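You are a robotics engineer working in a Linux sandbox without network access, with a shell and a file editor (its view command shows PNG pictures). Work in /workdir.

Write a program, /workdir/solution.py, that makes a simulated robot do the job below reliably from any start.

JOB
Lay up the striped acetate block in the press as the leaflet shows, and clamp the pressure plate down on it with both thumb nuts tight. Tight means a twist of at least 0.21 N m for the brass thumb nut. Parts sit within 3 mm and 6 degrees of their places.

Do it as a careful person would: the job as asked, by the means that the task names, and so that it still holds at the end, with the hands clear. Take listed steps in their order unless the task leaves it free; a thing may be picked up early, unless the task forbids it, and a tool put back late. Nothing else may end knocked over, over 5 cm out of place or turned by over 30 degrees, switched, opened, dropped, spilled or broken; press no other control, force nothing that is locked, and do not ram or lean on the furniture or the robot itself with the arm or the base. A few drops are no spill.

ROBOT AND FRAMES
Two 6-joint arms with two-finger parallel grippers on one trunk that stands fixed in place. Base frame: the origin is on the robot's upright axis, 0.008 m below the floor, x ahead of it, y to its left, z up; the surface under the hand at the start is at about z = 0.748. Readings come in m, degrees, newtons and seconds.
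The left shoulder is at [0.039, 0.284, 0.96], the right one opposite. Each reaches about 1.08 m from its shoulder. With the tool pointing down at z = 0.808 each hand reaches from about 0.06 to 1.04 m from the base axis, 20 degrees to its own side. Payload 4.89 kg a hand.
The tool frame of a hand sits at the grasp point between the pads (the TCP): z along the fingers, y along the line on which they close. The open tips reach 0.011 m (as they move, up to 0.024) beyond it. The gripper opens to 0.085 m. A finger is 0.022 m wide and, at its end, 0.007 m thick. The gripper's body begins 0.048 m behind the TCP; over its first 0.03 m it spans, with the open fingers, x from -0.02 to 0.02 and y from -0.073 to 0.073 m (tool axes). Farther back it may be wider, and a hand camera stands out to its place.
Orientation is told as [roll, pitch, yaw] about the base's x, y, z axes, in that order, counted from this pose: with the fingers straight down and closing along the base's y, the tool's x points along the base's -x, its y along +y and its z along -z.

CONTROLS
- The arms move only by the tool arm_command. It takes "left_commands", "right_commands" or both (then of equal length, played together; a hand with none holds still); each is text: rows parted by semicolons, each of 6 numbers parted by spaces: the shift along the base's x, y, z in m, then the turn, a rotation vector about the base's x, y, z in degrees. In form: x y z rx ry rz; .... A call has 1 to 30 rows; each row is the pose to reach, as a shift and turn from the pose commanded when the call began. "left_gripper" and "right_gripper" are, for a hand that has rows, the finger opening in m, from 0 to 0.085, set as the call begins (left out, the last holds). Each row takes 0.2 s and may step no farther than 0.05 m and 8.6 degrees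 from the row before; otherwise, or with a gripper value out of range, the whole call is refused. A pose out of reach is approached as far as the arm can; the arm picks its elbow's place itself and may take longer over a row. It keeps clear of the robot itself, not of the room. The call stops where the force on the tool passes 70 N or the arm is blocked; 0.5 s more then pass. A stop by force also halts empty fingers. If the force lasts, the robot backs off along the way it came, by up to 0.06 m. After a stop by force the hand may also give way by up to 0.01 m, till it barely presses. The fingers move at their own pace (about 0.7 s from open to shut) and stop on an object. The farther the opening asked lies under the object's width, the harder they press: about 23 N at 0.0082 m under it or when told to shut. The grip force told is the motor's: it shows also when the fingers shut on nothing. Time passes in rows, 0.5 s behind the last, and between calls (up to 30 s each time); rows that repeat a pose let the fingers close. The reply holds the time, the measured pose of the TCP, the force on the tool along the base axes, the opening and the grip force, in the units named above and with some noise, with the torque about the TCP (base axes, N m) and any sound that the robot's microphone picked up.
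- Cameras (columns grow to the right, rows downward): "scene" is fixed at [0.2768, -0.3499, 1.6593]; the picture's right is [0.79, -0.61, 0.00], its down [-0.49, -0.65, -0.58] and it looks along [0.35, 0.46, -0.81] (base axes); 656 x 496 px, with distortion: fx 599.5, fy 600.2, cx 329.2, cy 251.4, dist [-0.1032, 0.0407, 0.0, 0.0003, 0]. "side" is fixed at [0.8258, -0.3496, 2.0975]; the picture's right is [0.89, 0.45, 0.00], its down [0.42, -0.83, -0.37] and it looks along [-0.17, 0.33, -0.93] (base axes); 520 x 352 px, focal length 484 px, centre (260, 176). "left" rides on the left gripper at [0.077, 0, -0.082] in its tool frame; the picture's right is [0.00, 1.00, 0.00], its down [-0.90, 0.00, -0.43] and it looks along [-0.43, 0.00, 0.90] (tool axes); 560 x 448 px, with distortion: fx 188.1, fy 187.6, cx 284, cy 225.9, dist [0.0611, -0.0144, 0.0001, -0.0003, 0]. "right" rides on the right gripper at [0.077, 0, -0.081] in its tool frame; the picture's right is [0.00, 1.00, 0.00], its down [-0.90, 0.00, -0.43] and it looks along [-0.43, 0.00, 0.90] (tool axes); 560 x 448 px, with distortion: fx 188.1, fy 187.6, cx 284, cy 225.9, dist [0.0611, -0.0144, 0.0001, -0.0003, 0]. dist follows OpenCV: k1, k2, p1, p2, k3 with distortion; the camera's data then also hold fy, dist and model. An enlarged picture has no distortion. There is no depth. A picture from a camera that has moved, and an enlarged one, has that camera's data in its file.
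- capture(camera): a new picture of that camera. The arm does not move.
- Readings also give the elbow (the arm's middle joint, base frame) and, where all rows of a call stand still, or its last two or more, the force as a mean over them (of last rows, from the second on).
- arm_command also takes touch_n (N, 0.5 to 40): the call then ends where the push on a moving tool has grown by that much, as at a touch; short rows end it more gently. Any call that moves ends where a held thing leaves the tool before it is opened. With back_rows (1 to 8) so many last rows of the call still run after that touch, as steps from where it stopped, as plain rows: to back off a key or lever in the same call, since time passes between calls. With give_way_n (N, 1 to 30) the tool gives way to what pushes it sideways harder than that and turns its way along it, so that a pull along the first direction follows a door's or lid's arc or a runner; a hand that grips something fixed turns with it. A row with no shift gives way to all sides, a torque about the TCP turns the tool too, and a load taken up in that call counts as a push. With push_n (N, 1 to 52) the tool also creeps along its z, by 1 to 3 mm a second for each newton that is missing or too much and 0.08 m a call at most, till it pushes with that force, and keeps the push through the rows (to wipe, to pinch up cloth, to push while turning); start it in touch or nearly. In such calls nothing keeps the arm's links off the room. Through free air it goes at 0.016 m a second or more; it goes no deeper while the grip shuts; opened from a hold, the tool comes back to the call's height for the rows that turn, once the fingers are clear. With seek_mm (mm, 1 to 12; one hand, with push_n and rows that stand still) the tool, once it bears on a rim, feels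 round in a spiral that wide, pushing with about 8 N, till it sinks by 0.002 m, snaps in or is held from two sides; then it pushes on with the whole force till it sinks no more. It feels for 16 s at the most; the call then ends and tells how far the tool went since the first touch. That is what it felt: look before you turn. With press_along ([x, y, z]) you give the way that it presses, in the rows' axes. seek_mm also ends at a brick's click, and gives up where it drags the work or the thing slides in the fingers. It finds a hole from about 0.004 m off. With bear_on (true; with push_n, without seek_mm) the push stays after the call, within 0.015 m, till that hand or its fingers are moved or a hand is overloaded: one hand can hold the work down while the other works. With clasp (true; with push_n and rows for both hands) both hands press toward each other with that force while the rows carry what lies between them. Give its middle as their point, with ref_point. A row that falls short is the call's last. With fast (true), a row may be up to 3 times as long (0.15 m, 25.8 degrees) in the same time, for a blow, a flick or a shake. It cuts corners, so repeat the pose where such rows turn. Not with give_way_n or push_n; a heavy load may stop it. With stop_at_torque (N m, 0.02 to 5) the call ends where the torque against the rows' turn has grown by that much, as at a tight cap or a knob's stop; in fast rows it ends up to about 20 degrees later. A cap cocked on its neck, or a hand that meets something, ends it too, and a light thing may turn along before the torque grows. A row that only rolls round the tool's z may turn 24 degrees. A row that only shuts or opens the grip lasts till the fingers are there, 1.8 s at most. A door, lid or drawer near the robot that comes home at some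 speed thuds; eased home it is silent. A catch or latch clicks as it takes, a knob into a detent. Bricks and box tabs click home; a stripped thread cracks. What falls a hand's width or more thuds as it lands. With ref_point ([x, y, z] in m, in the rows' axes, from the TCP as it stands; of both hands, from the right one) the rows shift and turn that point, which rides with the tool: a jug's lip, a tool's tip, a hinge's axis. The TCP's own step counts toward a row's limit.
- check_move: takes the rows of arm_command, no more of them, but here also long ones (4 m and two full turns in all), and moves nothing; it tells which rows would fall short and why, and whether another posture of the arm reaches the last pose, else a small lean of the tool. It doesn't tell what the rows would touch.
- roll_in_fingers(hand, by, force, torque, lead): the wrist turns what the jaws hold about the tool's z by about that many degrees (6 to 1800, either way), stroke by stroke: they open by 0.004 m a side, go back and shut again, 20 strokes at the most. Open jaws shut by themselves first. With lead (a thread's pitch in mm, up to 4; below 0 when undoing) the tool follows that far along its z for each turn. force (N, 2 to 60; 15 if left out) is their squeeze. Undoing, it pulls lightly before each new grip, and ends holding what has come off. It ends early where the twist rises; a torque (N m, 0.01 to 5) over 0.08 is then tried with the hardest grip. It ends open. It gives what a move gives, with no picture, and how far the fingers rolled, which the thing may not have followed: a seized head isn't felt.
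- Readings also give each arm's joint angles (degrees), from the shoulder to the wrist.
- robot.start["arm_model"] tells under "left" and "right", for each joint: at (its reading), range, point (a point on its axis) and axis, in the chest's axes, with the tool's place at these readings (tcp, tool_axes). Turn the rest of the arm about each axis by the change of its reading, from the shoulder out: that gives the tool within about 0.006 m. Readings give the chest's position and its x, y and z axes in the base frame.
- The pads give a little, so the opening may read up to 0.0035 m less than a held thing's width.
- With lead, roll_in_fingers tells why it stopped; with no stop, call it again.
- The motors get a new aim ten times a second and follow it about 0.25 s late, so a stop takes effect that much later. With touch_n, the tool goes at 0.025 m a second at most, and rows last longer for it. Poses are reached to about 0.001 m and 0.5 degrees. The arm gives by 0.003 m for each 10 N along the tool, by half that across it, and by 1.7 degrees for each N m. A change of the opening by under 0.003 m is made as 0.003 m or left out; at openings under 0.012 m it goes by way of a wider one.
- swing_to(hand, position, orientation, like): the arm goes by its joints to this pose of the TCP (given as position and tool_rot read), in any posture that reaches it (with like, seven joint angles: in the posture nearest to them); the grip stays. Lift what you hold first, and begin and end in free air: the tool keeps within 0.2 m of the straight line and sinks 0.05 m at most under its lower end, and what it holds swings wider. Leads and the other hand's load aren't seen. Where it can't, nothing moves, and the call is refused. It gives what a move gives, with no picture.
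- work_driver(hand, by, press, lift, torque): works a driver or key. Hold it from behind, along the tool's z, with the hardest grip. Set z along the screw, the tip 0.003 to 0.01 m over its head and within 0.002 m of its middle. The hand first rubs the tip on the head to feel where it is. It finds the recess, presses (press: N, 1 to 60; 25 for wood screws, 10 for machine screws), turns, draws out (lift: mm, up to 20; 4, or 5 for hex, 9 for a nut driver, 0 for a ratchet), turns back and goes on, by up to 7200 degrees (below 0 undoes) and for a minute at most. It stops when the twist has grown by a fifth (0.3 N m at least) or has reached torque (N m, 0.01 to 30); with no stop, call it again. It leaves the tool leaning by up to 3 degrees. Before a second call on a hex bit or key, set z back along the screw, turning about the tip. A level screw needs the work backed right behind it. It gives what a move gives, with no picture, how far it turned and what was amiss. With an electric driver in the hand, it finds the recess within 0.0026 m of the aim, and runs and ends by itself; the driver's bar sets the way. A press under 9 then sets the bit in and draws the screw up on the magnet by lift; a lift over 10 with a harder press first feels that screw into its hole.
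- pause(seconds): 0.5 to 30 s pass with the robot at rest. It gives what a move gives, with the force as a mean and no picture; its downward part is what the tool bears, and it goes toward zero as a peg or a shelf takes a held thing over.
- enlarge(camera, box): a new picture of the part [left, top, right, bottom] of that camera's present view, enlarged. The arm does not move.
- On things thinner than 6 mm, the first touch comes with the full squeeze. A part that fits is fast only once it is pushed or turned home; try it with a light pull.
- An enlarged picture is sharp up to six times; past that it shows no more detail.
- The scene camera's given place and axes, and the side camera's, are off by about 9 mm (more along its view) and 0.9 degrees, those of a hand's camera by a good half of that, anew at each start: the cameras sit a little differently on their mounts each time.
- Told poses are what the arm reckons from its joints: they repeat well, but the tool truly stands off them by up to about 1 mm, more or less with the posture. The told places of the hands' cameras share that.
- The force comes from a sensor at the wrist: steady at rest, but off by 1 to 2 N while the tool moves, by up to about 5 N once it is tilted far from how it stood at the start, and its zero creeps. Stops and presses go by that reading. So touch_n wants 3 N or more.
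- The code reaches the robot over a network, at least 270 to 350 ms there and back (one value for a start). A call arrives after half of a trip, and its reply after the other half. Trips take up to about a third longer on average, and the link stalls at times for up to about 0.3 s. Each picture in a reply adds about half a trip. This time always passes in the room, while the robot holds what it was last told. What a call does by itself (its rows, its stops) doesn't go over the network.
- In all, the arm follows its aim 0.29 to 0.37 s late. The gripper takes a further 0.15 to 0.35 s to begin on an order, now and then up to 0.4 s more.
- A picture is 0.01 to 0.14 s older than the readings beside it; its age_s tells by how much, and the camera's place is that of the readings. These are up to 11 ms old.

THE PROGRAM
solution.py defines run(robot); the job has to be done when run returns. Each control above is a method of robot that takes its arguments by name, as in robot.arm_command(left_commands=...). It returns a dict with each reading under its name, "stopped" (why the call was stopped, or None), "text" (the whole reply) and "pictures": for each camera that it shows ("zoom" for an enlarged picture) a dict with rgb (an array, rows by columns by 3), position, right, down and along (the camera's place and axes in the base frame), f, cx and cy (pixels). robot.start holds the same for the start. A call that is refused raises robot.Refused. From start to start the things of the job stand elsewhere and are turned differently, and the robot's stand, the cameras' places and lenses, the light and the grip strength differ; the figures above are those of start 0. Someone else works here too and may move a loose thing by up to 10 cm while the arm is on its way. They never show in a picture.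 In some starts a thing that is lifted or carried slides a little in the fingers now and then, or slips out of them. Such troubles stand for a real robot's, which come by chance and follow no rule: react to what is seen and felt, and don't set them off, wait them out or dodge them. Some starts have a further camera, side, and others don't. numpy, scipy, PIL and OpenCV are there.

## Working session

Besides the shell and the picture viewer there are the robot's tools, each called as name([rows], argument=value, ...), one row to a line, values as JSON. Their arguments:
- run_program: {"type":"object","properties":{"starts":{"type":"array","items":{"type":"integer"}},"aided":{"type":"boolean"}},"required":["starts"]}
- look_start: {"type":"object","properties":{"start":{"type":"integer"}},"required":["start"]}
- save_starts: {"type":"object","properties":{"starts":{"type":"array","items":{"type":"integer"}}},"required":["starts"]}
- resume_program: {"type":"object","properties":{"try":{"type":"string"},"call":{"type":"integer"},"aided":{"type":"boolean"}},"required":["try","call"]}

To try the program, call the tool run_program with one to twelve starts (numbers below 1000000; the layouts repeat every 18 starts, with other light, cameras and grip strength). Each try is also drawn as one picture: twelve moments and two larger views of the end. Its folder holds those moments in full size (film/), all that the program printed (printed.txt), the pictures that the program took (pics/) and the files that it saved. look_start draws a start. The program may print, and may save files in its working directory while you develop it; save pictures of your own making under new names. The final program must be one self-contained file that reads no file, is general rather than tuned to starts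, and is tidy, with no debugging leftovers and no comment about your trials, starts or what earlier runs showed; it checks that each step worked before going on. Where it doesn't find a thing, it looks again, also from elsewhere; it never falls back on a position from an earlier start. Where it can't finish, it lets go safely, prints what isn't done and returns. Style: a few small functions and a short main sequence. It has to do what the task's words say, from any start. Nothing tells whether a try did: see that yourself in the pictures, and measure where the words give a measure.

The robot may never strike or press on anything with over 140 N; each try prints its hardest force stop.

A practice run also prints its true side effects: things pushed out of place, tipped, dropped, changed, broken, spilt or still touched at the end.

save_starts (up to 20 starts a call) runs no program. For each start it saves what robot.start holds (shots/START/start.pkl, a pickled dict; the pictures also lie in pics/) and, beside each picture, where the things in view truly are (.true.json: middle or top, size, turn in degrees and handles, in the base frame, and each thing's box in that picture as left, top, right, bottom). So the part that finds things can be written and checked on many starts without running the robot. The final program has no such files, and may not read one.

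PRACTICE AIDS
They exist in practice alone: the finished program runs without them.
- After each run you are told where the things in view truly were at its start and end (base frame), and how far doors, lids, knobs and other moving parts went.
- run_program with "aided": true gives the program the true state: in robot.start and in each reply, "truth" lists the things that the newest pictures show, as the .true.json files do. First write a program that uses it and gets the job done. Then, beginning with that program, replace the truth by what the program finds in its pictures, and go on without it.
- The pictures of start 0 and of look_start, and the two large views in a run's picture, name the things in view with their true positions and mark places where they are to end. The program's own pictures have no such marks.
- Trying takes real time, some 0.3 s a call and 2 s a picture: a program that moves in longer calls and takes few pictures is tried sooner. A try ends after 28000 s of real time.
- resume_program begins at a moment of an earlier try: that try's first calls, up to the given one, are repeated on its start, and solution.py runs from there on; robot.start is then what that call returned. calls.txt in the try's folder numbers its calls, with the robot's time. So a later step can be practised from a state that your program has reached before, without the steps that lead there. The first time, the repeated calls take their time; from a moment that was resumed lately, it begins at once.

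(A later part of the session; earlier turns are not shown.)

```bash
cd /workdir && cat dev/log.py dev/drop.py dev/mk.py dev/ed.py dev/story.py dev/brief.sh; ls runs | tail -40
```

```text
import sys,pickle,time,traceback,functools
_run=run
def _six(T): return np.r_[T[:3,3],angles_of(T)]
def instrument(robot):
    global fit
    sys.stdout=open('out.txt','w',buffering=1);np.set_printoptions(precision=1,suppress=True,linewidth=250)
    S=dict(n=0,pic=0,t=0,truth=robot.start.get('truth'),depth=0)
    class R:
        start=robot.start;Refused=robot.Refused
        def __getattr__(s,k):
            def f(**kw):
                r=getattr(robot,k)(**kw);S['n']+=1;S['t']=r.get('t',S['t'])
                if k=='enlarge': S['zoom']=r['pictures']['zoom']
                if r.get('truth'): S['truth']=r['truth']
                if k=='arm_command':
                    h='left' if 'left_commands' in kw else 'right';o={a:b for a,b in kw.items() if 'commands' not in a}
                    snd=[l for l in r['text'].split('\n') if 'sound' in l.lower() or 'heard' in l.lower()]
                    if r['stopped'] or snd or o.get('touch_n')==4 or o and r[h+'_gripper_force']>5 and 'touch_n' not in o: print(f"   #{S['n']} {h[0]}",{a[-7:]:np.round(b,3).tolist() for a,b in o.items()},np.r_[np.array(r[h+'_position'])*1000,r[h+'_tool_rot']],'F',r[h+'_wrist_force'],'T',r[h+'_ft_torque'][2],'gap',round(r[h+'_finger_gap']*1000,1),r[h+'_gripper_force'],(r['stopped'] or '')[:70],*snd)
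                return r
            return f
    def wrapm(C,name,after=None):
        g=getattr(C,name,None)
        if g is None: return
        def f(self,*a,**k):
            if not after:
                d=[getattr(x,'name',None) or (f'turn{x.turn} lean{x.lean} open{x.opening}' if isinstance(x,Grip) else x) for x in a]
                print(f"{name} #{S['n']} t={S['t']:.0f}",*d)
            if name in('bring','clamp','thumb_nut'):
                st={k:v for k,v in vars(self).items() if k not in('arms','arm','todo','done','missed')}
                pickle.dump(dict(st=st,n=len(self.done),seen=[p.seen and tuple(p.seen) for p in self.done+self.todo],arm=self.arm.name,parms=[p.arm and p.arm.name for p in self.done+self.todo],places=[p.place for p in self.done+self.todo],mounts=[x.mount for x in self.arms]),open(f"state{S['n']}.pkl",'wb'))
            r=g(self,*a,**k)
            if after: after(self,a,r)
            return r
        setattr(C,name,f)
    for n in 'find_press survey search bring pick set_aside insert check review clamp turn_nut thumb_nut find_spot draw_out roll_again'.split(): wrapm(Job,n)
    def look(A,a,v):
        p=S['zoom'];v.id=S['pic'];S['pic']+=1
        with open('log.pkl','ab') as f: pickle.dump(dict(id=v.id,n=S['n'],hand=A.name,pose=np.r_[A.hand[:3,3]/1000,angles_of(A.hand)],gap=A.gap/1000,mount=A.mount,pic={**p,'rgb':cv2.imencode('.jpg',p['rgb'],[1,97,cv2.IMWRITE_JPEG_SAMPLING_FACTOR,cv2.IMWRITE_JPEG_SAMPLING_FACTOR_444])[1]},truth=S['truth']),f)
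    wrapm(Arm,'look',look);wrapm(Arm,'bear_down',lambda A,a,r:print('   push',A.push,A.gap));wrapm(Job,'thumb_nut',lambda J,a,r:print('   twist',round(r,2)))
    wrapm(Arm,'feel',lambda A,a,r: r>1.5 and print(f'   short {r:.1f}'))
    wrapm(Job,'survey',lambda J,a,r: print('  ',*[f"{p.name[:3]}"+(f"{p.seen.pose[:3,3].round()}{p.seen.kind[0]}"+'L'*int(p.seen.size[2]!=p.size[2]) if p.seen else '-') for p in J.todo]))
    f0=fit
    def fit(views,edges,start,spread,blockers=()):
        p,q=f0(views,edges,start,spread,blockers);who=sys._getframe(1).f_code.co_name
        if who in('inspect','refit_press','refit_hold','find_press') and (abs(spread[3])<1e-3 or q>.7) or sys._getframe(3).f_code.co_name=='which_way_up':
            e=''
            if S['truth']:
                c=p[:3,3]+13*Z*(len(edges)==len(press_edges()));t=min(S['truth'],key=lambda t:norm(np.array(t['centre'])*1000-c))
                e=t['name'][:5],(c-np.array(t['centre'])*1000)@p[:3,:3],t['tilt']
            print(f'   fit {who} pic{views[0].id} q={q:.2f}',_six(np.linalg.inv(start)@p),*e)
            with open('log.pkl','ab') as f: pickle.dump(dict(fit=who,ids=[v.id for v in views],edges=edges.astype('f'),start=start,spread=spread,blockers=[tuple(b[:2]) for b in blockers],pose=p,q=q),f)
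        return p,q
    return R()
def restore(robot,path):
    robot.start['pictures']={h:robot.capture(camera=h)['pictures'][h] for h in('left','right')}
    d=pickle.load(open(path,'rb')) if isinstance(path,str) else pickle.loads(path);job=Job(robot);vars(job).update(d['st'])
    for p,s in zip(job.todo,d['seen']): p.seen=s and Sighting(*s)
    for i,p in enumerate(job.todo):
        p.arm=job.arms[(d['parms'][i] if 'parms' in d else d['arm'])=='right']
        if 'places' in d: p.place=d['places'][i]
    job.done,job.todo=job.todo[:d['n']],job.todo[d['n']:]
    for a,m in zip(job.arms,d['mounts']):
        a.mount=m
        if a.name==d['arm']: job.arm=a
    return job
def run(robot):
    t=time.time()
    try: _run(instrument(robot))
    except Exception: traceback.print_exc(file=sys.stdout)
    print('END real',round(time.time()-t))


def _drops(P):
    rng=np.random.default_rng();go=Arm.go;count={}
    def g(arm,*poses):
        f=sys._getframe(2);part=f.f_locals.get('part')
        if arm.holds and sys._getframe(1).f_code.co_name=='travel' and part and count.get(id(part),0)<1 and rng.random()<P[part.kind]:
            count[id(part)]=1;c=np.array([_six(p) for p in (poses if f.f_code.co_name=='insert' else poses[:-1])]);s=np.r_[0,np.cumsum(norm(np.diff(c,axis=0))+1e-6)];u=rng.random()**.6*s[-1]
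            p=np.array([np.interp(u,s,c[:,k]) for k in range(6)]);p[4]+=rng.uniform(-1,1)*{'bar':30,'nut':12,'plate':4}[part.kind];p[3]+=rng.uniform(-8,8)
            arm.move(*[q for q,v in zip(poses,s) if v<=u],nudged(np.eye(4),p));gap=arm.gap;arm.grip(gap+14);arm.grip(gap-10)
            r=arm.robot.capture(camera='scene')
            print('DROP',part.name,p,[(t['name'][:5],np.round(np.array(t['centre'])*1000).tolist(),t['tilt']) for t in r.get('truth',[]) if part.name[:3] in t['name']])
            raise Trouble('dropped on purpose')
        return go(arm,*poses)
    Arm.go=g
# usage: mk.py [state.pkl] < body ; builds an instrumented solution whose run is the body
import sys,glob
s=''.join(open(f).read() for f in sorted(glob.glob('/workdir/src/*.py')))+open('/workdir/dev/log.py').read()
b=sys.stdin.read()
s+='def _run(robot):\n'+(f"    job=restore(robot,{open(sys.argv[1],'rb').read()!r})\n" if sys.argv[1:] else '')+''.join('    '+l+'\n' for l in b.split('\n'))
open('/workdir/solution.py','w').write(s)
def sub(f,*pairs):
    s=open(f).read()
    for a,b in pairs:
        assert s.count(a)==1,(a,s.count(a));s=s.replace(a,b)
    open(f,'w').write(s)
def cut(f,a,b,new):
    s=open(f).read();i=s.index(a);j=s.index(b,i+1) if b else len(s);open(f,'w').write(s[:i]+new+s[j:])
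A,B,C,D,E=['/workdir/src/'+n+'.py' for n in 'a_geo b_shapes c_find d_arm e_job'.split()]
# one token per event: story.py RUN [from_line to_line]
import sys,re
L=open(f'/workdir/runs/{sys.argv[1]}/out.txt').read().split('\n');a,b=map(int,sys.argv[2:4] or (0,len(L)));o=[];name=None
for i,l in list(enumerate(L,1))[a:b]:
    w=l.split()
    if not w: continue
    if w[0]=='bring' and w[3]!=name: name=w[3];o.append(f'\n{i}:{name[:3]}')
    if w[0]=='pick': o.append('p'+('x' if float(w[-1][4:])<30 else '')+{'0':'','-':'<','2':'>'}[w[-2][4]])
    if w[0]=='Mishap:' and 'purpose' not in l: o.append('!'+next((k for k in('way','missed','slipped','go into','where','left the','reach','tight','seen','force') if k in l),l[8:40]).replace(' ',''))
    if w[0]=='twist': o.append(w[1][1:])
    if w[0] in('The','Stopped,','Traceback'): o.append(l[:60])
    o+={'DROP':['D'],'survey':['s'],'set_aside':['a'],'insert':['i'],'review':['R'],'find_spot':['f'],'clamp':['\nclamp']}.get(w[0],[])
print(re.sub(r' (?=[a-zDR]\b)','',' '.join(o)))
#!/bin/bash
# condensed log: brief.sh RUN from to
sed -n "$2,$3p" runs/$1/out.txt | grep -v "^bring\|^search\|^survey\|^check\|refit_press\|gripper\|touch_n" | sed 's/ t=[0-9]*//; s/ open.*//; s/  */ /g; s/\. / /g; s/^ fit//; s/^\( [a-z]\{3\}[-[][^a-z]*\).*/\1/; s/Mishap: dropped on purpose.//' | grep . | cut -c1-130
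016_start37
017_start0
017_start37
017_start40
017_start45
018_start40
019_start40
020_start0
020_start12
020_start13
020_start15
020_start2
020_start37
020_start5
020_start9
021_start15
022_start15
023_start9
024_start10
024_start15
024_start3
024_start6
024_start7
024_start8
025_start40
026_start40
027_start40
028_start13
029_start15
029_start3
029_start6
029_start7
029_start8
030_start1
030_start11
030_start4
031_start1
031_start11
032_start1
032_start11
```

```bash
cd /workdir && for s in 3 6 7 8 15; do echo "== $s"; grep "^DROP" runs/029_start$s/out.txt | grep -v " bar " | cut -c1-200; python dev/story.py 029_start$s | tail -4 | cut -c1-300; done; sed -n '/^def _run/,$p' solution.py | cut -c1-200
```

```text
== 3
1197:crefpi 
1221:blapi !gointoaRspi !gointoaRspi !gointoaRspi !gointoaRspi !gointoaRs 
1386:crefpi 
1410:blapi !gointoaRspi !gointoaRspi !gointoa !leftthesspi !gointoaRspi !gointoaRspi !gointoa !leftthessp<api !leftthessp<api !gointoa !leftthe Stopped, as the black bar could not be put in its place. Not
== 6
DROP pressure plate [767.7 113.8 837.5   2.7  -2.7 -52.9] [('aceta', [828.0, 114.0, 760.0], 0), ('press', [749.0, 104.0, 737.0], 0)]
322:bropiDssp<a !leftthess pxap<api 
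370:crepaDssp<api 
399:blapapi 
415:prepiDssp !wayssp !wayssp> !wayssp< !wayssp !waysssssss Stopped, as the pressure plate is not to be seen. Not done: 
== 7
DROP pressure plate [650.   67.3 841.3   5.3   2.  -90.8] [('aceta', [677.0, 68.0, 764.0], 0), ('press', [626.0, 67.0, 751.0], 32)]
241:bropi 
251:crepiDss pxap<api 
288:blapiDsspi 
309:presssspiDssp !wheressp !wheressp !wheressp !wheressp !wheresssssss Stopped, as the pressure plate is not to be seen. Not done: 
== 8
241:tea pxaDssp<api 
274:orapi 
285:bropi 
296:crepiDsssp !missedss px !wheressp !missedssssssssss Stopped, as the cream bar is not to be seen. Not done: cream
== 15
DROP pressure plate [761.8 258.2 834.1   6.7   1.4 -13.3] [('aceta', [801.0, 144.0, 757.0], 0), ('press', [761.0, 260.0, 750.0], 3)]
DROP thumb nut [677.9 -38.4 834.1  -3.6 -31.5 -37.7] [('brass', [931.0, -71.0, 743.0], 0)]
DROP thumb nut [470.  118.1 834.1   7.3  -9.7 -90. ] [('brass', [495.0, 194.0, 738.0], 180)]
647:prepiDsspi 
671:thup<aDsspip<aDsspi 
clamp .15 .15 .05 .11 .07 .17 .11 .11 .13 .13 .11 .07 .05 .13 .17 .15 .0 .01 .1 .12 .03 .13 .14 0.01 .01 0.01 .12 .16 !tightR !seen 
clamp .01 .14 .11 .14 .01 .13 .08 .05 .01 .13 0.11 .09 .02 .11 .16 .1 .11 .14 .07 .17 0.01 .12 .19 .12 .04 .11 .08 .12 0.01 .11 .09 .09 .03 .16 .01 .13 0.03 .11 .01 .11 .02 .16 0.02 .18 .0 .09 .1 .1 .11 0.02 .13 .12 .11 .18 0.04 .16 .09 .07 .11 .04 .07 .0 0.03 .14 Stopped, asa thumb nut does not get
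def _run(robot):
    job=Job(robot)
    for arm in job.arms[::-1]: arm.calibrate()
    job.find_press();job.find_spot();job.survey(job.beside_press(),strewn=False)
    job.todo=job.todo[-2:]+job.todo[:-2];rng=np.random.default_rng()
    w=Job.which_way_up
    def fake(self,nut):
        w(self,nut);print('WAY',nut.seen.kind);nut.note(nut.seen.pose,kind=UPTURNED)
    Job.which_way_up=fake
    for k in range(5): attempt(job.bring,job.todo[0])
    job.todo=job.todo[-1:]+job.todo[:-1]
    offs=iter((65,48,30,55,10,40,0,70,20,50,50,50,50,50,50,50))
    def insert(part,arm,grip):
        job.refit_hold(part,arm,grip)
        p=job.press@frame((rng.uniform(-30,10),-next(offs)*np.sign(job.press[0,1]),88),rng.uniform(-10,10),rng.uniform(-2,2),rng.uniform(-4,4))
        job.travel(arm,p);arm.grip(55);arm.grip(30)
        r=robot.capture(camera=arm.name);print('DROP',[(to_local(job.press,np.array(t['centre'])*1000).round().tolist(),t['tilt']) for t in r['truth'] if 'plate' in t['name']])
        raise Trouble('dropped on purpose')
    Job.insert=staticmethod(insert)
    for k in range(14): job.bring(job.todo[0])
    
```

```bash
cd /workdir && cat runs/032_start1/out.txt | cut -c1-220 | head -120
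```

```text
find_press #8 t=11
   fit find_press pic2 q=0.92 [-1.1  0.2  2.1  0.   0.   0.4] aceta [-1.1  0.2 -0.8] 0
find_spot #18 t=27
survey #27 t=42 [array([811.9, 345.7, 755.2]), array([ 811.9, -174.3,  755.2])]
   bla[ 739. -221.  755.]b cre[ 737. -161.  755.]b bro[714. 325. 756.]b ora[795. 289. 755.]b tea[716. 463. 756.]b red[715. 417. 756.]b yel[713. 279. 756.]b red[725. -62. 755.]b tea[807. -56. 756.]b ora[795. 416. 756.]b b
bring #47 t=81 thumb nut
   fit <genexpr> pic14 q=0.96 [-0.1 -0.3 -0.7 -0.  -0.  -0. ] brass [-0.1  0.9 -0.6] 0
   fit <genexpr> pic14 q=0.67 [ 0.4 -0.3  2.5 -0.  -0.  -0. ] brass [0.5 0.9 2.6] 0
   fit <genexpr> pic14 q=0.69 [ 0.  -0.3 -0.8 -0.  -0.   0. ] brass [0.1 0.9 3.4] 0
WAY nut
pick #50 t=92 thumb nut right turn0 lean-20 open42.0
   fit inspect pic15 q=0.67 [ 1.  -0.3  3.7 -0.  -0.  -0. ] brass [1.  0.6 3.2] 0
   #57 r {'gripper': 0.018} [ 892.7 -115.1  776.1    0.   -19.8   -0.2] F [0.3, 1.0, -0.1] T -0.05 gap 30.0 30.9 
set_aside #57 t=103 thumb nut right turn0 lean-20 open42.0
roll_again #58 t=108 right turn0 lean-20 open42.0
   #59 r {'touch_n': 5} [536.8  52.  767.3   0.2  60.2 -90. ] F [1.9, -0.2, 1.2] T 0.31 gap 30.0 30.8 stopped in row 13 (right hand): the force on the tool changed by as mu
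   short 5.6
   #62 r {'gripper': 0.018} [536.6  78.1 775.9   0.3 -20.2 -90.3] F [-0.5, -1.4, 0.6] T 0.0 gap 29.7 30.4 
   #64 r {'touch_n': 5} [536.8  51.8 762.9   0.2  60.3 -89.8] F [2.1, -0.9, 0.9] T 0.28 gap 29.7 31.0 stopped in row 10 (right hand): the force on the tool changed by as mu
   short 21.7
bring #66 t=130 thumb nut
   fit <genexpr> pic16 q=0.58 [-2.9 -0.  -1.8  0.  -0.   0. ] brass [-2.9  0.9  5.4] 180
   fit <genexpr> pic16 q=0.58 [-2.  -0.1 -3.8  0.   0.   0. ] brass [-2.   0.9  3.4] 180
   fit <genexpr> pic16 q=0.44 [-3.6 -0.6 -4.8 -0.   0.  -0. ] brass [-3.6  0.3  6.4] 180
WAY nut
pick #69 t=134 thumb nut left turn90 lean-20 open42.0
   fit inspect pic17 q=0.88 [ 0.9 -2.5 -6.   0.   0.   0. ] brass [ 0.9 -1.5  1.2] 180
   #77 l {'gripper': 0.018} [526.2  68.8 769.9  -0.1 -20.3   0.1] F [-0.2, -1.0, 0.0] T 0.06 gap 29.7 30.8 
set_aside #77 t=152 thumb nut left turn90 lean-20 open42.0
roll_again #78 t=157 left turn90 lean-20 open42.0
   #79 l {'touch_n': 5} [537.4  87.9 770.8  -0.9  60.2  89.2] F [-1.6, -1.3, -4.1] T 0.22 gap 29.7 30.9 stopped in row 11 (left hand): the force on the tool changed by as muc
   short 9.1
bring #85 t=174 thumb nut
   fit <genexpr> pic18 q=0.18 [-2.  -0.6 -2.4 -0.  -0.  -0. ] brass [-21.   -1.5   4.8] 0
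   fit <genexpr> pic18 q=0.20 [-2.6 -0.5 -2.1  0.   0.   0. ] brass [-21.6  -1.4   5. ] 0
   fit <genexpr> pic18 q=0.14 [ 2.1  0.4  1.4  0.  -0.   0. ] brass [-16.9  -0.5  12.6] 0
WAY nut
pick #88 t=179 thumb nut left turn270 lean-20 open42.0
   fit inspect pic19 q=0.07 [ 0.6  0.1  0.1 -0.   0.   0. ] brass [-18.4  -0.8   7.2] 0
Mishap: the thumb nut is not where it should be.
bring #94 t=189 thumb nut
search #94 t=189 thumb nut
survey #94 t=189 [array([529.,  70., 826.])]
   thu[535.  88. 748.]n thu[ 903. -195.  754.]n bla[ 739. -221.  755.]b cre[ 737. -161.  755.]b bro[714. 325. 756.]b ora[795. 289. 755.]b tea[716. 463. 756.]b red[715. 417. 756.]b yel[713. 279. 756.]b red[725. -62. 755.]
survey #104 t=203 [array([535.4,  88.4, 748. ])] 85
   thu[535.  88. 749.]n thu[ 903. -195.  754.]n bla[ 739. -221.  755.]b cre[ 737. -161.  755.]b bro[714. 325. 756.]b ora[795. 289. 755.]b tea[716. 463. 756.]b red[715. 417. 756.]b yel[713. 279. 756.]b red[725. -62. 755.]
   fit <genexpr> pic26 q=0.95 [ 1.2  0.2 -0.5 -0.  -0.  -0. ] brass [ 0.2 -0.6 -0.5] 0
   fit <genexpr> pic26 q=0.64 [ 1.7  0.2  2.8  0.  -0.  -0. ] brass [ 0.6 -0.6  2.8] 0
   fit <genexpr> pic26 q=0.66 [ 1.3  0.1 -0.4  0.  -0.  -0. ] brass [ 0.2 -0.6  3.6] 0
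WAY nut
pick #116 t=243 thumb nut left turn0 lean-20 open42.0
   fit inspect pic27 q=0.69 [ 1.  -0.   4.2  0.  -0.   0. ] brass [ 1.1 -0.6  3.7] 0
   #123 l {'gripper': 0.018} [528.8  88.5 771.3   0.2 -20.4  -0.1] F [-0.2, -0.7, -0.2] T 0.05 gap 30.0 30.8 
set_aside #123 t=255 thumb nut left turn0 lean-20 open42.0
roll_again #124 t=260 left turn0 lean-20 open42.0
   #125 l {'touch_n': 5} [537.1  87.6 767.5   0.   60.   90. ] F [-0.9, -1.0, -4.0] T 0.12 gap 30.0 31.5 stopped in row 13 (left hand): the force on the tool changed by as muc
   short 4.6
   #128 l {'gripper': 0.018} [537.2  62.  776.    0.  -19.9  90. ] F [1.2, 0.6, 1.3] T 0.06 gap 29.7 30.9 
   #130 l {'touch_n': 5} [537.4  87.1 763.3   0.3  60.1  90.5] F [-1.1, -1.1, -3.7] T 0.14 gap 29.7 30.4 stopped in row 9 (left hand): the force on the tool changed by as much
   short 22.1
bring #132 t=280 thumb nut
   fit <genexpr> pic28 q=0.40 [-2.7 -1.1 -1.   0.  -0.  -0. ] brass [-3.7  0.   6.1] 180
   fit <genexpr> pic28 q=0.52 [-0.7 -1.1 -5.2  0.  -0.   0. ] brass [-1.7  0.   2. ] 180
   fit <genexpr> pic28 q=0.40 [-2.9 -0.4 -3.9  0.  -0.   0. ] brass [-3.9  0.7  7.3] 180
WAY nut
pick #135 t=284 thumb nut left turn240 lean-20 open42.0
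   fit inspect pic29 q=0.73 [ 1.1  1.2 -5.6  0.  -0.   0. ] brass [0.1 2.3 1.6] 180
   #142 l {'gripper': 0.018} [528.7  75.2 770.3   0.1 -20.  -30.3] F [-1.0, -0.3, -0.5] T 0.06 gap 30.0 30.7 
set_aside #142 t=297 thumb nut left turn240 lean-20 open42.0
roll_again #143 t=303 left turn240 lean-20 open42.0
   #144 l {'touch_n': 5} [537.5  87.3 771.3   0.6  59.9  90.6] F [-1.8, -1.0, -4.1] T 0.21 gap 30.0 31.2 stopped in row 11 (left hand): the force on the tool changed by as muc
   short 8.7
   #147 l {'gripper': 0.018} [537.9  62.3 779.6   0.1 -19.8  90. ] F [0.2, 0.0, 1.0] T 0.04 gap 30.0 30.7 
   #149 l {'touch_n': 5} [537.7  86.8 764.7   0.6  59.7  90.5] F [-1.1, -1.2, -4.3] T 0.08 gap 30.0 30.9 stopped in row 10 (left hand): the force on the tool changed by as muc
   short 23.5
bring #151 t=324 pressure plate
find_spot #151 t=324
pick #161 t=339 pressure plate left turn180 lean0 open52.0
   fit inspect pic33 q=0.96 [-0.7  1.1  0.4  0.   0.   0.1] press [ 0.3  0.5 -0.1] 0
   #168 l {'gripper': 0.028} [881.  369.6 780.8   0.   -0.1  88.8] F [-0.2, 0.0, 0.0] T 0.01 gap 40.0 31.0 
   fit refit_hold pic34 q=1.00 [ 0.2 -0.3 -0.  -0.   0.5  0.3] press [-0.2 -0.3  0. ] 0
DROP [([-3.0, 64.0, -9.0], 0)]
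Mishap: dropped on purpose.
bring #176 t=364 pressure plate
search #176 t=364 pressure plate
survey #176 t=364 [array([766.5, 143.3, 843.3])]
   pre[766. 142. 747.]p thu[537.  70. 756.]nL thu[ 903. -195.  754.]n bla[ 739. -221.  755.]b cre[ 737. -161.  755.]b bro[714. 325. 756.]b ora[795. 289. 755.]b tea[716. 463. 756.]b red[715. 417. 756.]b yel[713. 279. 756.
survey #186 t=377 [array([765.7, 141.7, 747. ])] 182
   pre[765. 142. 747.]p thu[537.  70. 756.]nL thu[ 903. -195.  754.]n bla[ 739. -221.  755.]b cre[ 737. -161.  755.]b bro[714. 325. 756.]b ora[795. 289. 755.]b tea[716. 463. 756.]b red[715. 417. 756.]b yel[713. 279. 756.
pick #195 t=412 pressure plate left turn0 lean0 open52.0
   fit inspect pic41 q=0.84 [ 0.6 -0.1 -0.9  0.   0.  -0.1] press [ 0.  -0.1  0.3] 0
   #201 l {'touch_n': 5} [765.5 141.9 777.7  -0.2   0.   27.5] F [-1.8, 0.8, 1.1] T -0.03 gap 52.4 0.0 stopped in row 4 (left hand): the force on the tool changed by as much
   short 11.6
Mishap: something is in the way at the pressure plate.
bring #203 t=443 pressure plate
search #203 t=443 pressure plate
survey #203 t=443 [array([765.5, 141.9, 777.7])]
   pre[765. 142. 747.]p thu[537.  70. 756.]nL thu[ 903. -195.  754.]n bla[ 739. -221.  755.]b cre[ 737. -161.  755.]b bro[714. 325. 756.]b ora[795. 289. 755.]b tea[716. 463. 756.]b red[715. 417. 756.]b yel[713. 279. 756.
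survey #213 t=456 [array([765.4, 141.7, 746.8])] 182
   pre[766. 142. 747.]p thu[537.  70. 756.]nL thu[ 903. -195.  754.]n bla[ 739. -221.  755.]b cre[ 737. -161.  755.]b bro[714. 325. 756.]b ora[795. 289. 755.]b tea[716. 463. 756.]b red[715. 417. 756.]b yel[713. 279. 756.
pick #222 t=491 pressure plate left turn0 lean0 open52.0
   fit inspect pic48 q=0.86 [ 0.4 -0.1 -1.1  0.   0.  -0.1] press [-0.1 -0.3  0.1] 0
   #228 l {'touch_n': 5} [765.9 141.2 777.8  -0.1   0.1  27.6] F [-0.7, 1.0, 2.0] T 0.01 gap 52.4 0.1 stopped in row 4 (left hand): the force on the tool changed by as much
   short 12.0
Mishap: something is in the way at the pressure plate.
draw_out #230 t=522 pressure plate
   #233 l {'touch_n': 5} [766.1 141.2 774.3   0.    0.1  27.6] F [-1.4, -0.3, 1.5] T 0.02 gap 14.9 0.0 stopped in row 19 (left hand): the force on the tool changed by as muc
   short 12.1
   push 20.2 14.9
   #238 l {} [755.  163.6 774.3   0.    0.3  27.8] F [0.2, -0.3, 0.8] T 0.01 gap 14.9 0.3 stopped in row 2 (left hand): the held thing left the tool; the comman
bring #239 t=542 pressure plate
search #239 t=542 pressure plate
survey #239 t=542 [array([765.9, 141.2, 777.8])]
   pre[761. 152. 747.]p thu[537.  70. 756.]nL thu[ 903. -195.  754.]n bla[ 739. -221.  755.]b cre[ 737. -161.  755.]b bro[714. 325. 756.]b ora[795. 289. 755.]b tea[716. 463. 756.]b red[715. 417. 756.]b yel[713. 279. 756.
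survey #249 t=556 [array([761.1, 151.8, 746.9])] 182
   pre[761. 152. 747.]p thu[537.  70. 756.]nL thu[ 903. -195.  754.]n bla[ 739. -221.  755.]b cre[ 737. -161.  755.]b bro[714. 325. 756.]b ora[795. 289. 755.]b tea[716. 463. 756.]b red[715. 417. 756.]b yel[713. 279. 756.
pick #258 t=590 pressure plate left turn0 lean0 open52.0
   fit inspect pic55 q=0.84 [ 0.4 -0.3 -1.2  0.   0.  -0.1] press [-0.5 -0.1  0.1] 0
   #264 l {'touch_n': 5} [761.4 151.7 771.   -0.2  -0.2  27.8] F [0.2, -0.2, 0.5] T 0.0 gap 52.4 0.2 stopped in row 5 (left hand): the force on the tool changed by as much
   short 5.2
```

```bash
cd /workdir && sed -n '120,$p' runs/032_start1/out.txt | grep -v "^search\|^survey\|^bring" | cut -c1-170 | sed 's/ thu\[.*//' | head -60; echo; echo ==== 11; grep -n "pressure plate" runs/032_start11/out.txt | head -1; sed -n '/bring.*pressure plate/,$p' runs/032_start11/out.txt | grep -v "^search\|^survey\|^bring" | cut -c1-170 | sed 's/ thu[-[].*//' | head -50; grep -n "^ *23[3-9]" runs/032_start1/calls.txt | cut -c1-600
```

```text
   short 5.2
Mishap: the fingers missed the pressure plate.
draw_out #267 t=621 pressure plate
   #270 l {'touch_n': 5} [761.  151.8 774.4  -0.2  -0.2  27.8] F [-0.4, -0.2, 0.6] T 0.02 gap 15.1 0.0 stopped in row 19 (left hand): the force on the tool changed by as 
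   short 12.1
   push 19.4 15.7
   pre[757. 162. 747.]p
   pre[757. 161. 747.]p
pick #294 t=689 pressure plate left turn0 lean0 open52.0
   fit inspect pic62 q=0.84 [ 0.5 -0.3 -0.9  0.   0.  -0.1] press [-0.4 -0.4  0.1] 0
   #301 l {'gripper': 0.028} [758.5 161.2 766.1  -0.1   0.   27.7] F [-1.2, -0.4, 2.7] T -0.06 gap 40.0 31.9 
   fit refit_hold pic63 q=0.84 [ 0.3 -0.1  1.3  0.   0.1  0.1] press [ 0.8 -0.2  1.6] 0
DROP [([-21.0, 62.0, -9.0], 0)]
Mishap: dropped on purpose.
draw_out #309 t=730 pressure plate
   #312 l {'touch_n': 5} [757.6 160.8 774.5   0.    0.2  27.6] F [0.0, -0.6, 0.6] T 0.04 gap 14.9 0.1 stopped in row 20 (left hand): the force on the tool changed by as m
   short 12.5
   push 18.0 15.7
   pre[739. 154. 747.]p
   pre[739. 154. 747.]p
pick #336 t=797 pressure plate left turn0 lean0 open52.0
   fit inspect pic70 q=0.86 [ 0.8 -0.5 -0.8  0.   0.  -0.1] press [0.  0.2 0.2] 0
   #343 l {'gripper': 0.028} [740.6 154.5 764.9  -0.2   0.   27.1] F [-0.8, -0.4, 0.4] T 0.03 gap 40.0 30.9 
   fit refit_hold pic71 q=0.84 [-0.2  0.   2.   0.   0.3 -0.1] press [0.6 0.1 1.2] 0
DROP [([-16.0, 48.0, 1.0], 34)]
Mishap: dropped on purpose.
draw_out #351 t=839 pressure plate
   #354 l {'touch_n': 5} [739.1 154.2 766.5  -0.1   0.   26.6] F [-0.3, -0.7, 1.2] T 0.04 gap 14.9 0.5 stopped in row 23 (left hand): the force on the tool changed by as 
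   short 4.5
   push 19.4 15.100000000000001
   pre-
   pre-
   pre-
   pre-
   pre-
   pre-
   pre-
Traceback (most recent call last):
  File "solution.py", line 944, in run
    try: _run(instrument(robot))
         ~~~~^^^^^^^^^^^^^^^^^^^
  File "solution.py", line 966, in _run
    for k in range(14): job.bring(job.todo[0])
                        ~~~~~~~~~^^^^^^^^^^^^^
  File "solution.py", line 907, in f
    r=g(self,*a,**k)
  File "solution.py", line 777, in bring
    self.search(part)
    ~~~~~~~~~~~^^^^^^
  File "solution.py", line 907, in f
    r=g(self,*a,**k)
  File "solution.py", line 611, in search
    raise Trouble(f'the {part.name} is not to be seen')
<run_path>.Trouble: the pressure plate is not to be seen
END real 1020

==== 11
101:bring #360 t=1054 pressure plate
pick #360 t=1054 pressure plate left turn0 lean0 open52.0
   fit inspect pic108 q=0.88 [ 0.6  2.4 -0.1 -0.  -0.   0.3] press [-0.3  0.6  0.6] 0
   #367 l {'gripper': 0.028} [794.1 446.5 769.6   0.2  -0.3 -87.7] F [0.6, 0.0, -0.1] T 0.02 gap 40.1 42.9 
   fit refit_hold pic109 q=0.88 [ 0.2  0.1 -0.2  0.   0.5 -0.1] press [-0.2  0.2  0.7] 0
DROP []
Mishap: dropped on purpose.
   pre[591. 187. 743.]p
   pre[591. 187. 742.]p
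find_spot #394 t=1138
pick #403 t=1167 pressure plate left turn0 lean0 open52.0
   fit inspect pic119 q=0.70 [ 0.5 -0.8 -0.9  0.  -0.   0.2] aceta [ -9.6  66.5 -15.8] 0
   #409 l {'touch_n': 5} [592.3 186.6 766.   -0.1   0.1  61.1] F [0.4, -0.4, 0.7] T 0.02 gap 52.0 0.2 stopped in row 5 (left hand): the force on the tool changed by as mu
   short 5.1
Mishap: the fingers missed the pressure plate.
   pre[587. 190. 735.]p
   pre[587. 190. 734.]p
pick #431 t=1232 pressure plate left turn180 lean0 open46.0
   fit inspect pic126 q=0.90 [-0.5 -1.3  0.4 -0.   0.   0. ] aceta [ -7.5  71.3 -22.7] 0
   #437 l {'touch_n': 5} [ 588.4  188.7  760.1    0.1    0.1 -116.9] F [-0.1, 0.1, 1.3] T 0.01 gap 46.2 0.0 stopped in row 5 (left hand): the force on the tool changed by
   short 6.1
Mishap: the fingers missed the pressure plate.
   pre[589. 189. 734.]p
   pre[589. 189. 734.]p
pick #459 t=1315 pressure plate left turn0 lean0 open46.0
   fit inspect pic133 q=0.93 [-0.2 -0.6  0.3  0.   0.  -0. ] aceta [ -6.5  70.5 -22.8] 0
   #465 l {'touch_n': 5} [589.2 188.2 760.2   0.    0.2  63.7] F [0.9, -0.3, 0.9] T 0.03 gap 46.2 0.0 stopped in row 5 (left hand): the force on the tool changed by as mu
   short 6.3
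Mishap: the fingers missed the pressure plate.
draw_out #468 t=1348 pressure plate
   #471 l {'touch_n': 5} [588.5 189.2 762.8  -0.1  -0.1  63.3] F [0.1, 0.1, 0.2] T 0.04 gap 15.3 0.1 stopped in row 18 (left hand): the force on the tool changed by as mu
   short 13.9
   push 20.1 16.0
   #476 l {} [565.4 199.  778.6  -0.1   0.   63.3] F [0.8, -0.1, 0.2] T -0.02 gap 15.0 0.0 stopped in row 4 (left hand): the held thing left the tool; the comman
   pre[569. 197. 734.]p
   pre[569. 197. 734.]p
pick #496 t=1416 pressure plate left turn0 lean0 open52.0
   fit inspect pic140 q=0.91 [-0.  -0.5  0.3  0.   0.  -0. ] aceta [ -6.   91.9 -22.9] 0
   #503 l {'gripper': 0.028} [569.5 196.7 753.5   0.1   0.3  64.6] F [-0.9, -0.4, 1.2] T 0.09 gap 40.1 42.8 
   fit refit_hold pic141 q=0.89 [ 0.6  0.1  1.6  0.  -0.6  0. ] aceta [ -5.8  91.8 -21.7] 0
   #506 l {} [599.2 157.6 834.3  -0.2  -0.2  59.5] F [0.9, -0.5, -0.6] T 0.03 gap 28.6 0.1 stopped in row 5 (left hand): the held thing left the tool; the comman
Mishap: the left arm did not arrive (stopped in row 5 (left hand): the held thing left the tool; the commanded pose is now the measured one).
draw_out #508 t=1453 pressure plate
   #511 l {'touch_n': 5} [569.2 196.8 762.8   0.    0.2  64.7] F [0.1, -0.7, 0.9] T 0.03 gap 15.3 0.1 stopped in row 18 (left hand): the force on the tool changed by as m
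   short 14.0
   push 18.1 15.6
   pre[556. 200. 735.]p
   pre[556. 200. 734.]p
pick #534 t=1521 pressure plate left turn0 lean0 open52.0
   fit inspect pic148 q=0.91 [-0.1 -0.7  0.5  0.   0.   0. ] aceta [-10.3 104.6 -22.7] 0
   #541 l {'gripper': 0.028} [556.7 199.8 754.7  -0.1   0.   64.3] F [0.0, -0.5, 0.5] T 0.05 gap 40.1 43.2 
233:233 529.6 s arm_command
234:234 531.3 s arm_command
235:235 533.0 s arm_command
236:236 534.7 s arm_command
237:237 538.9 s arm_command
238:238 540.3 s arm_command
239:239 542.0 s arm_command
```

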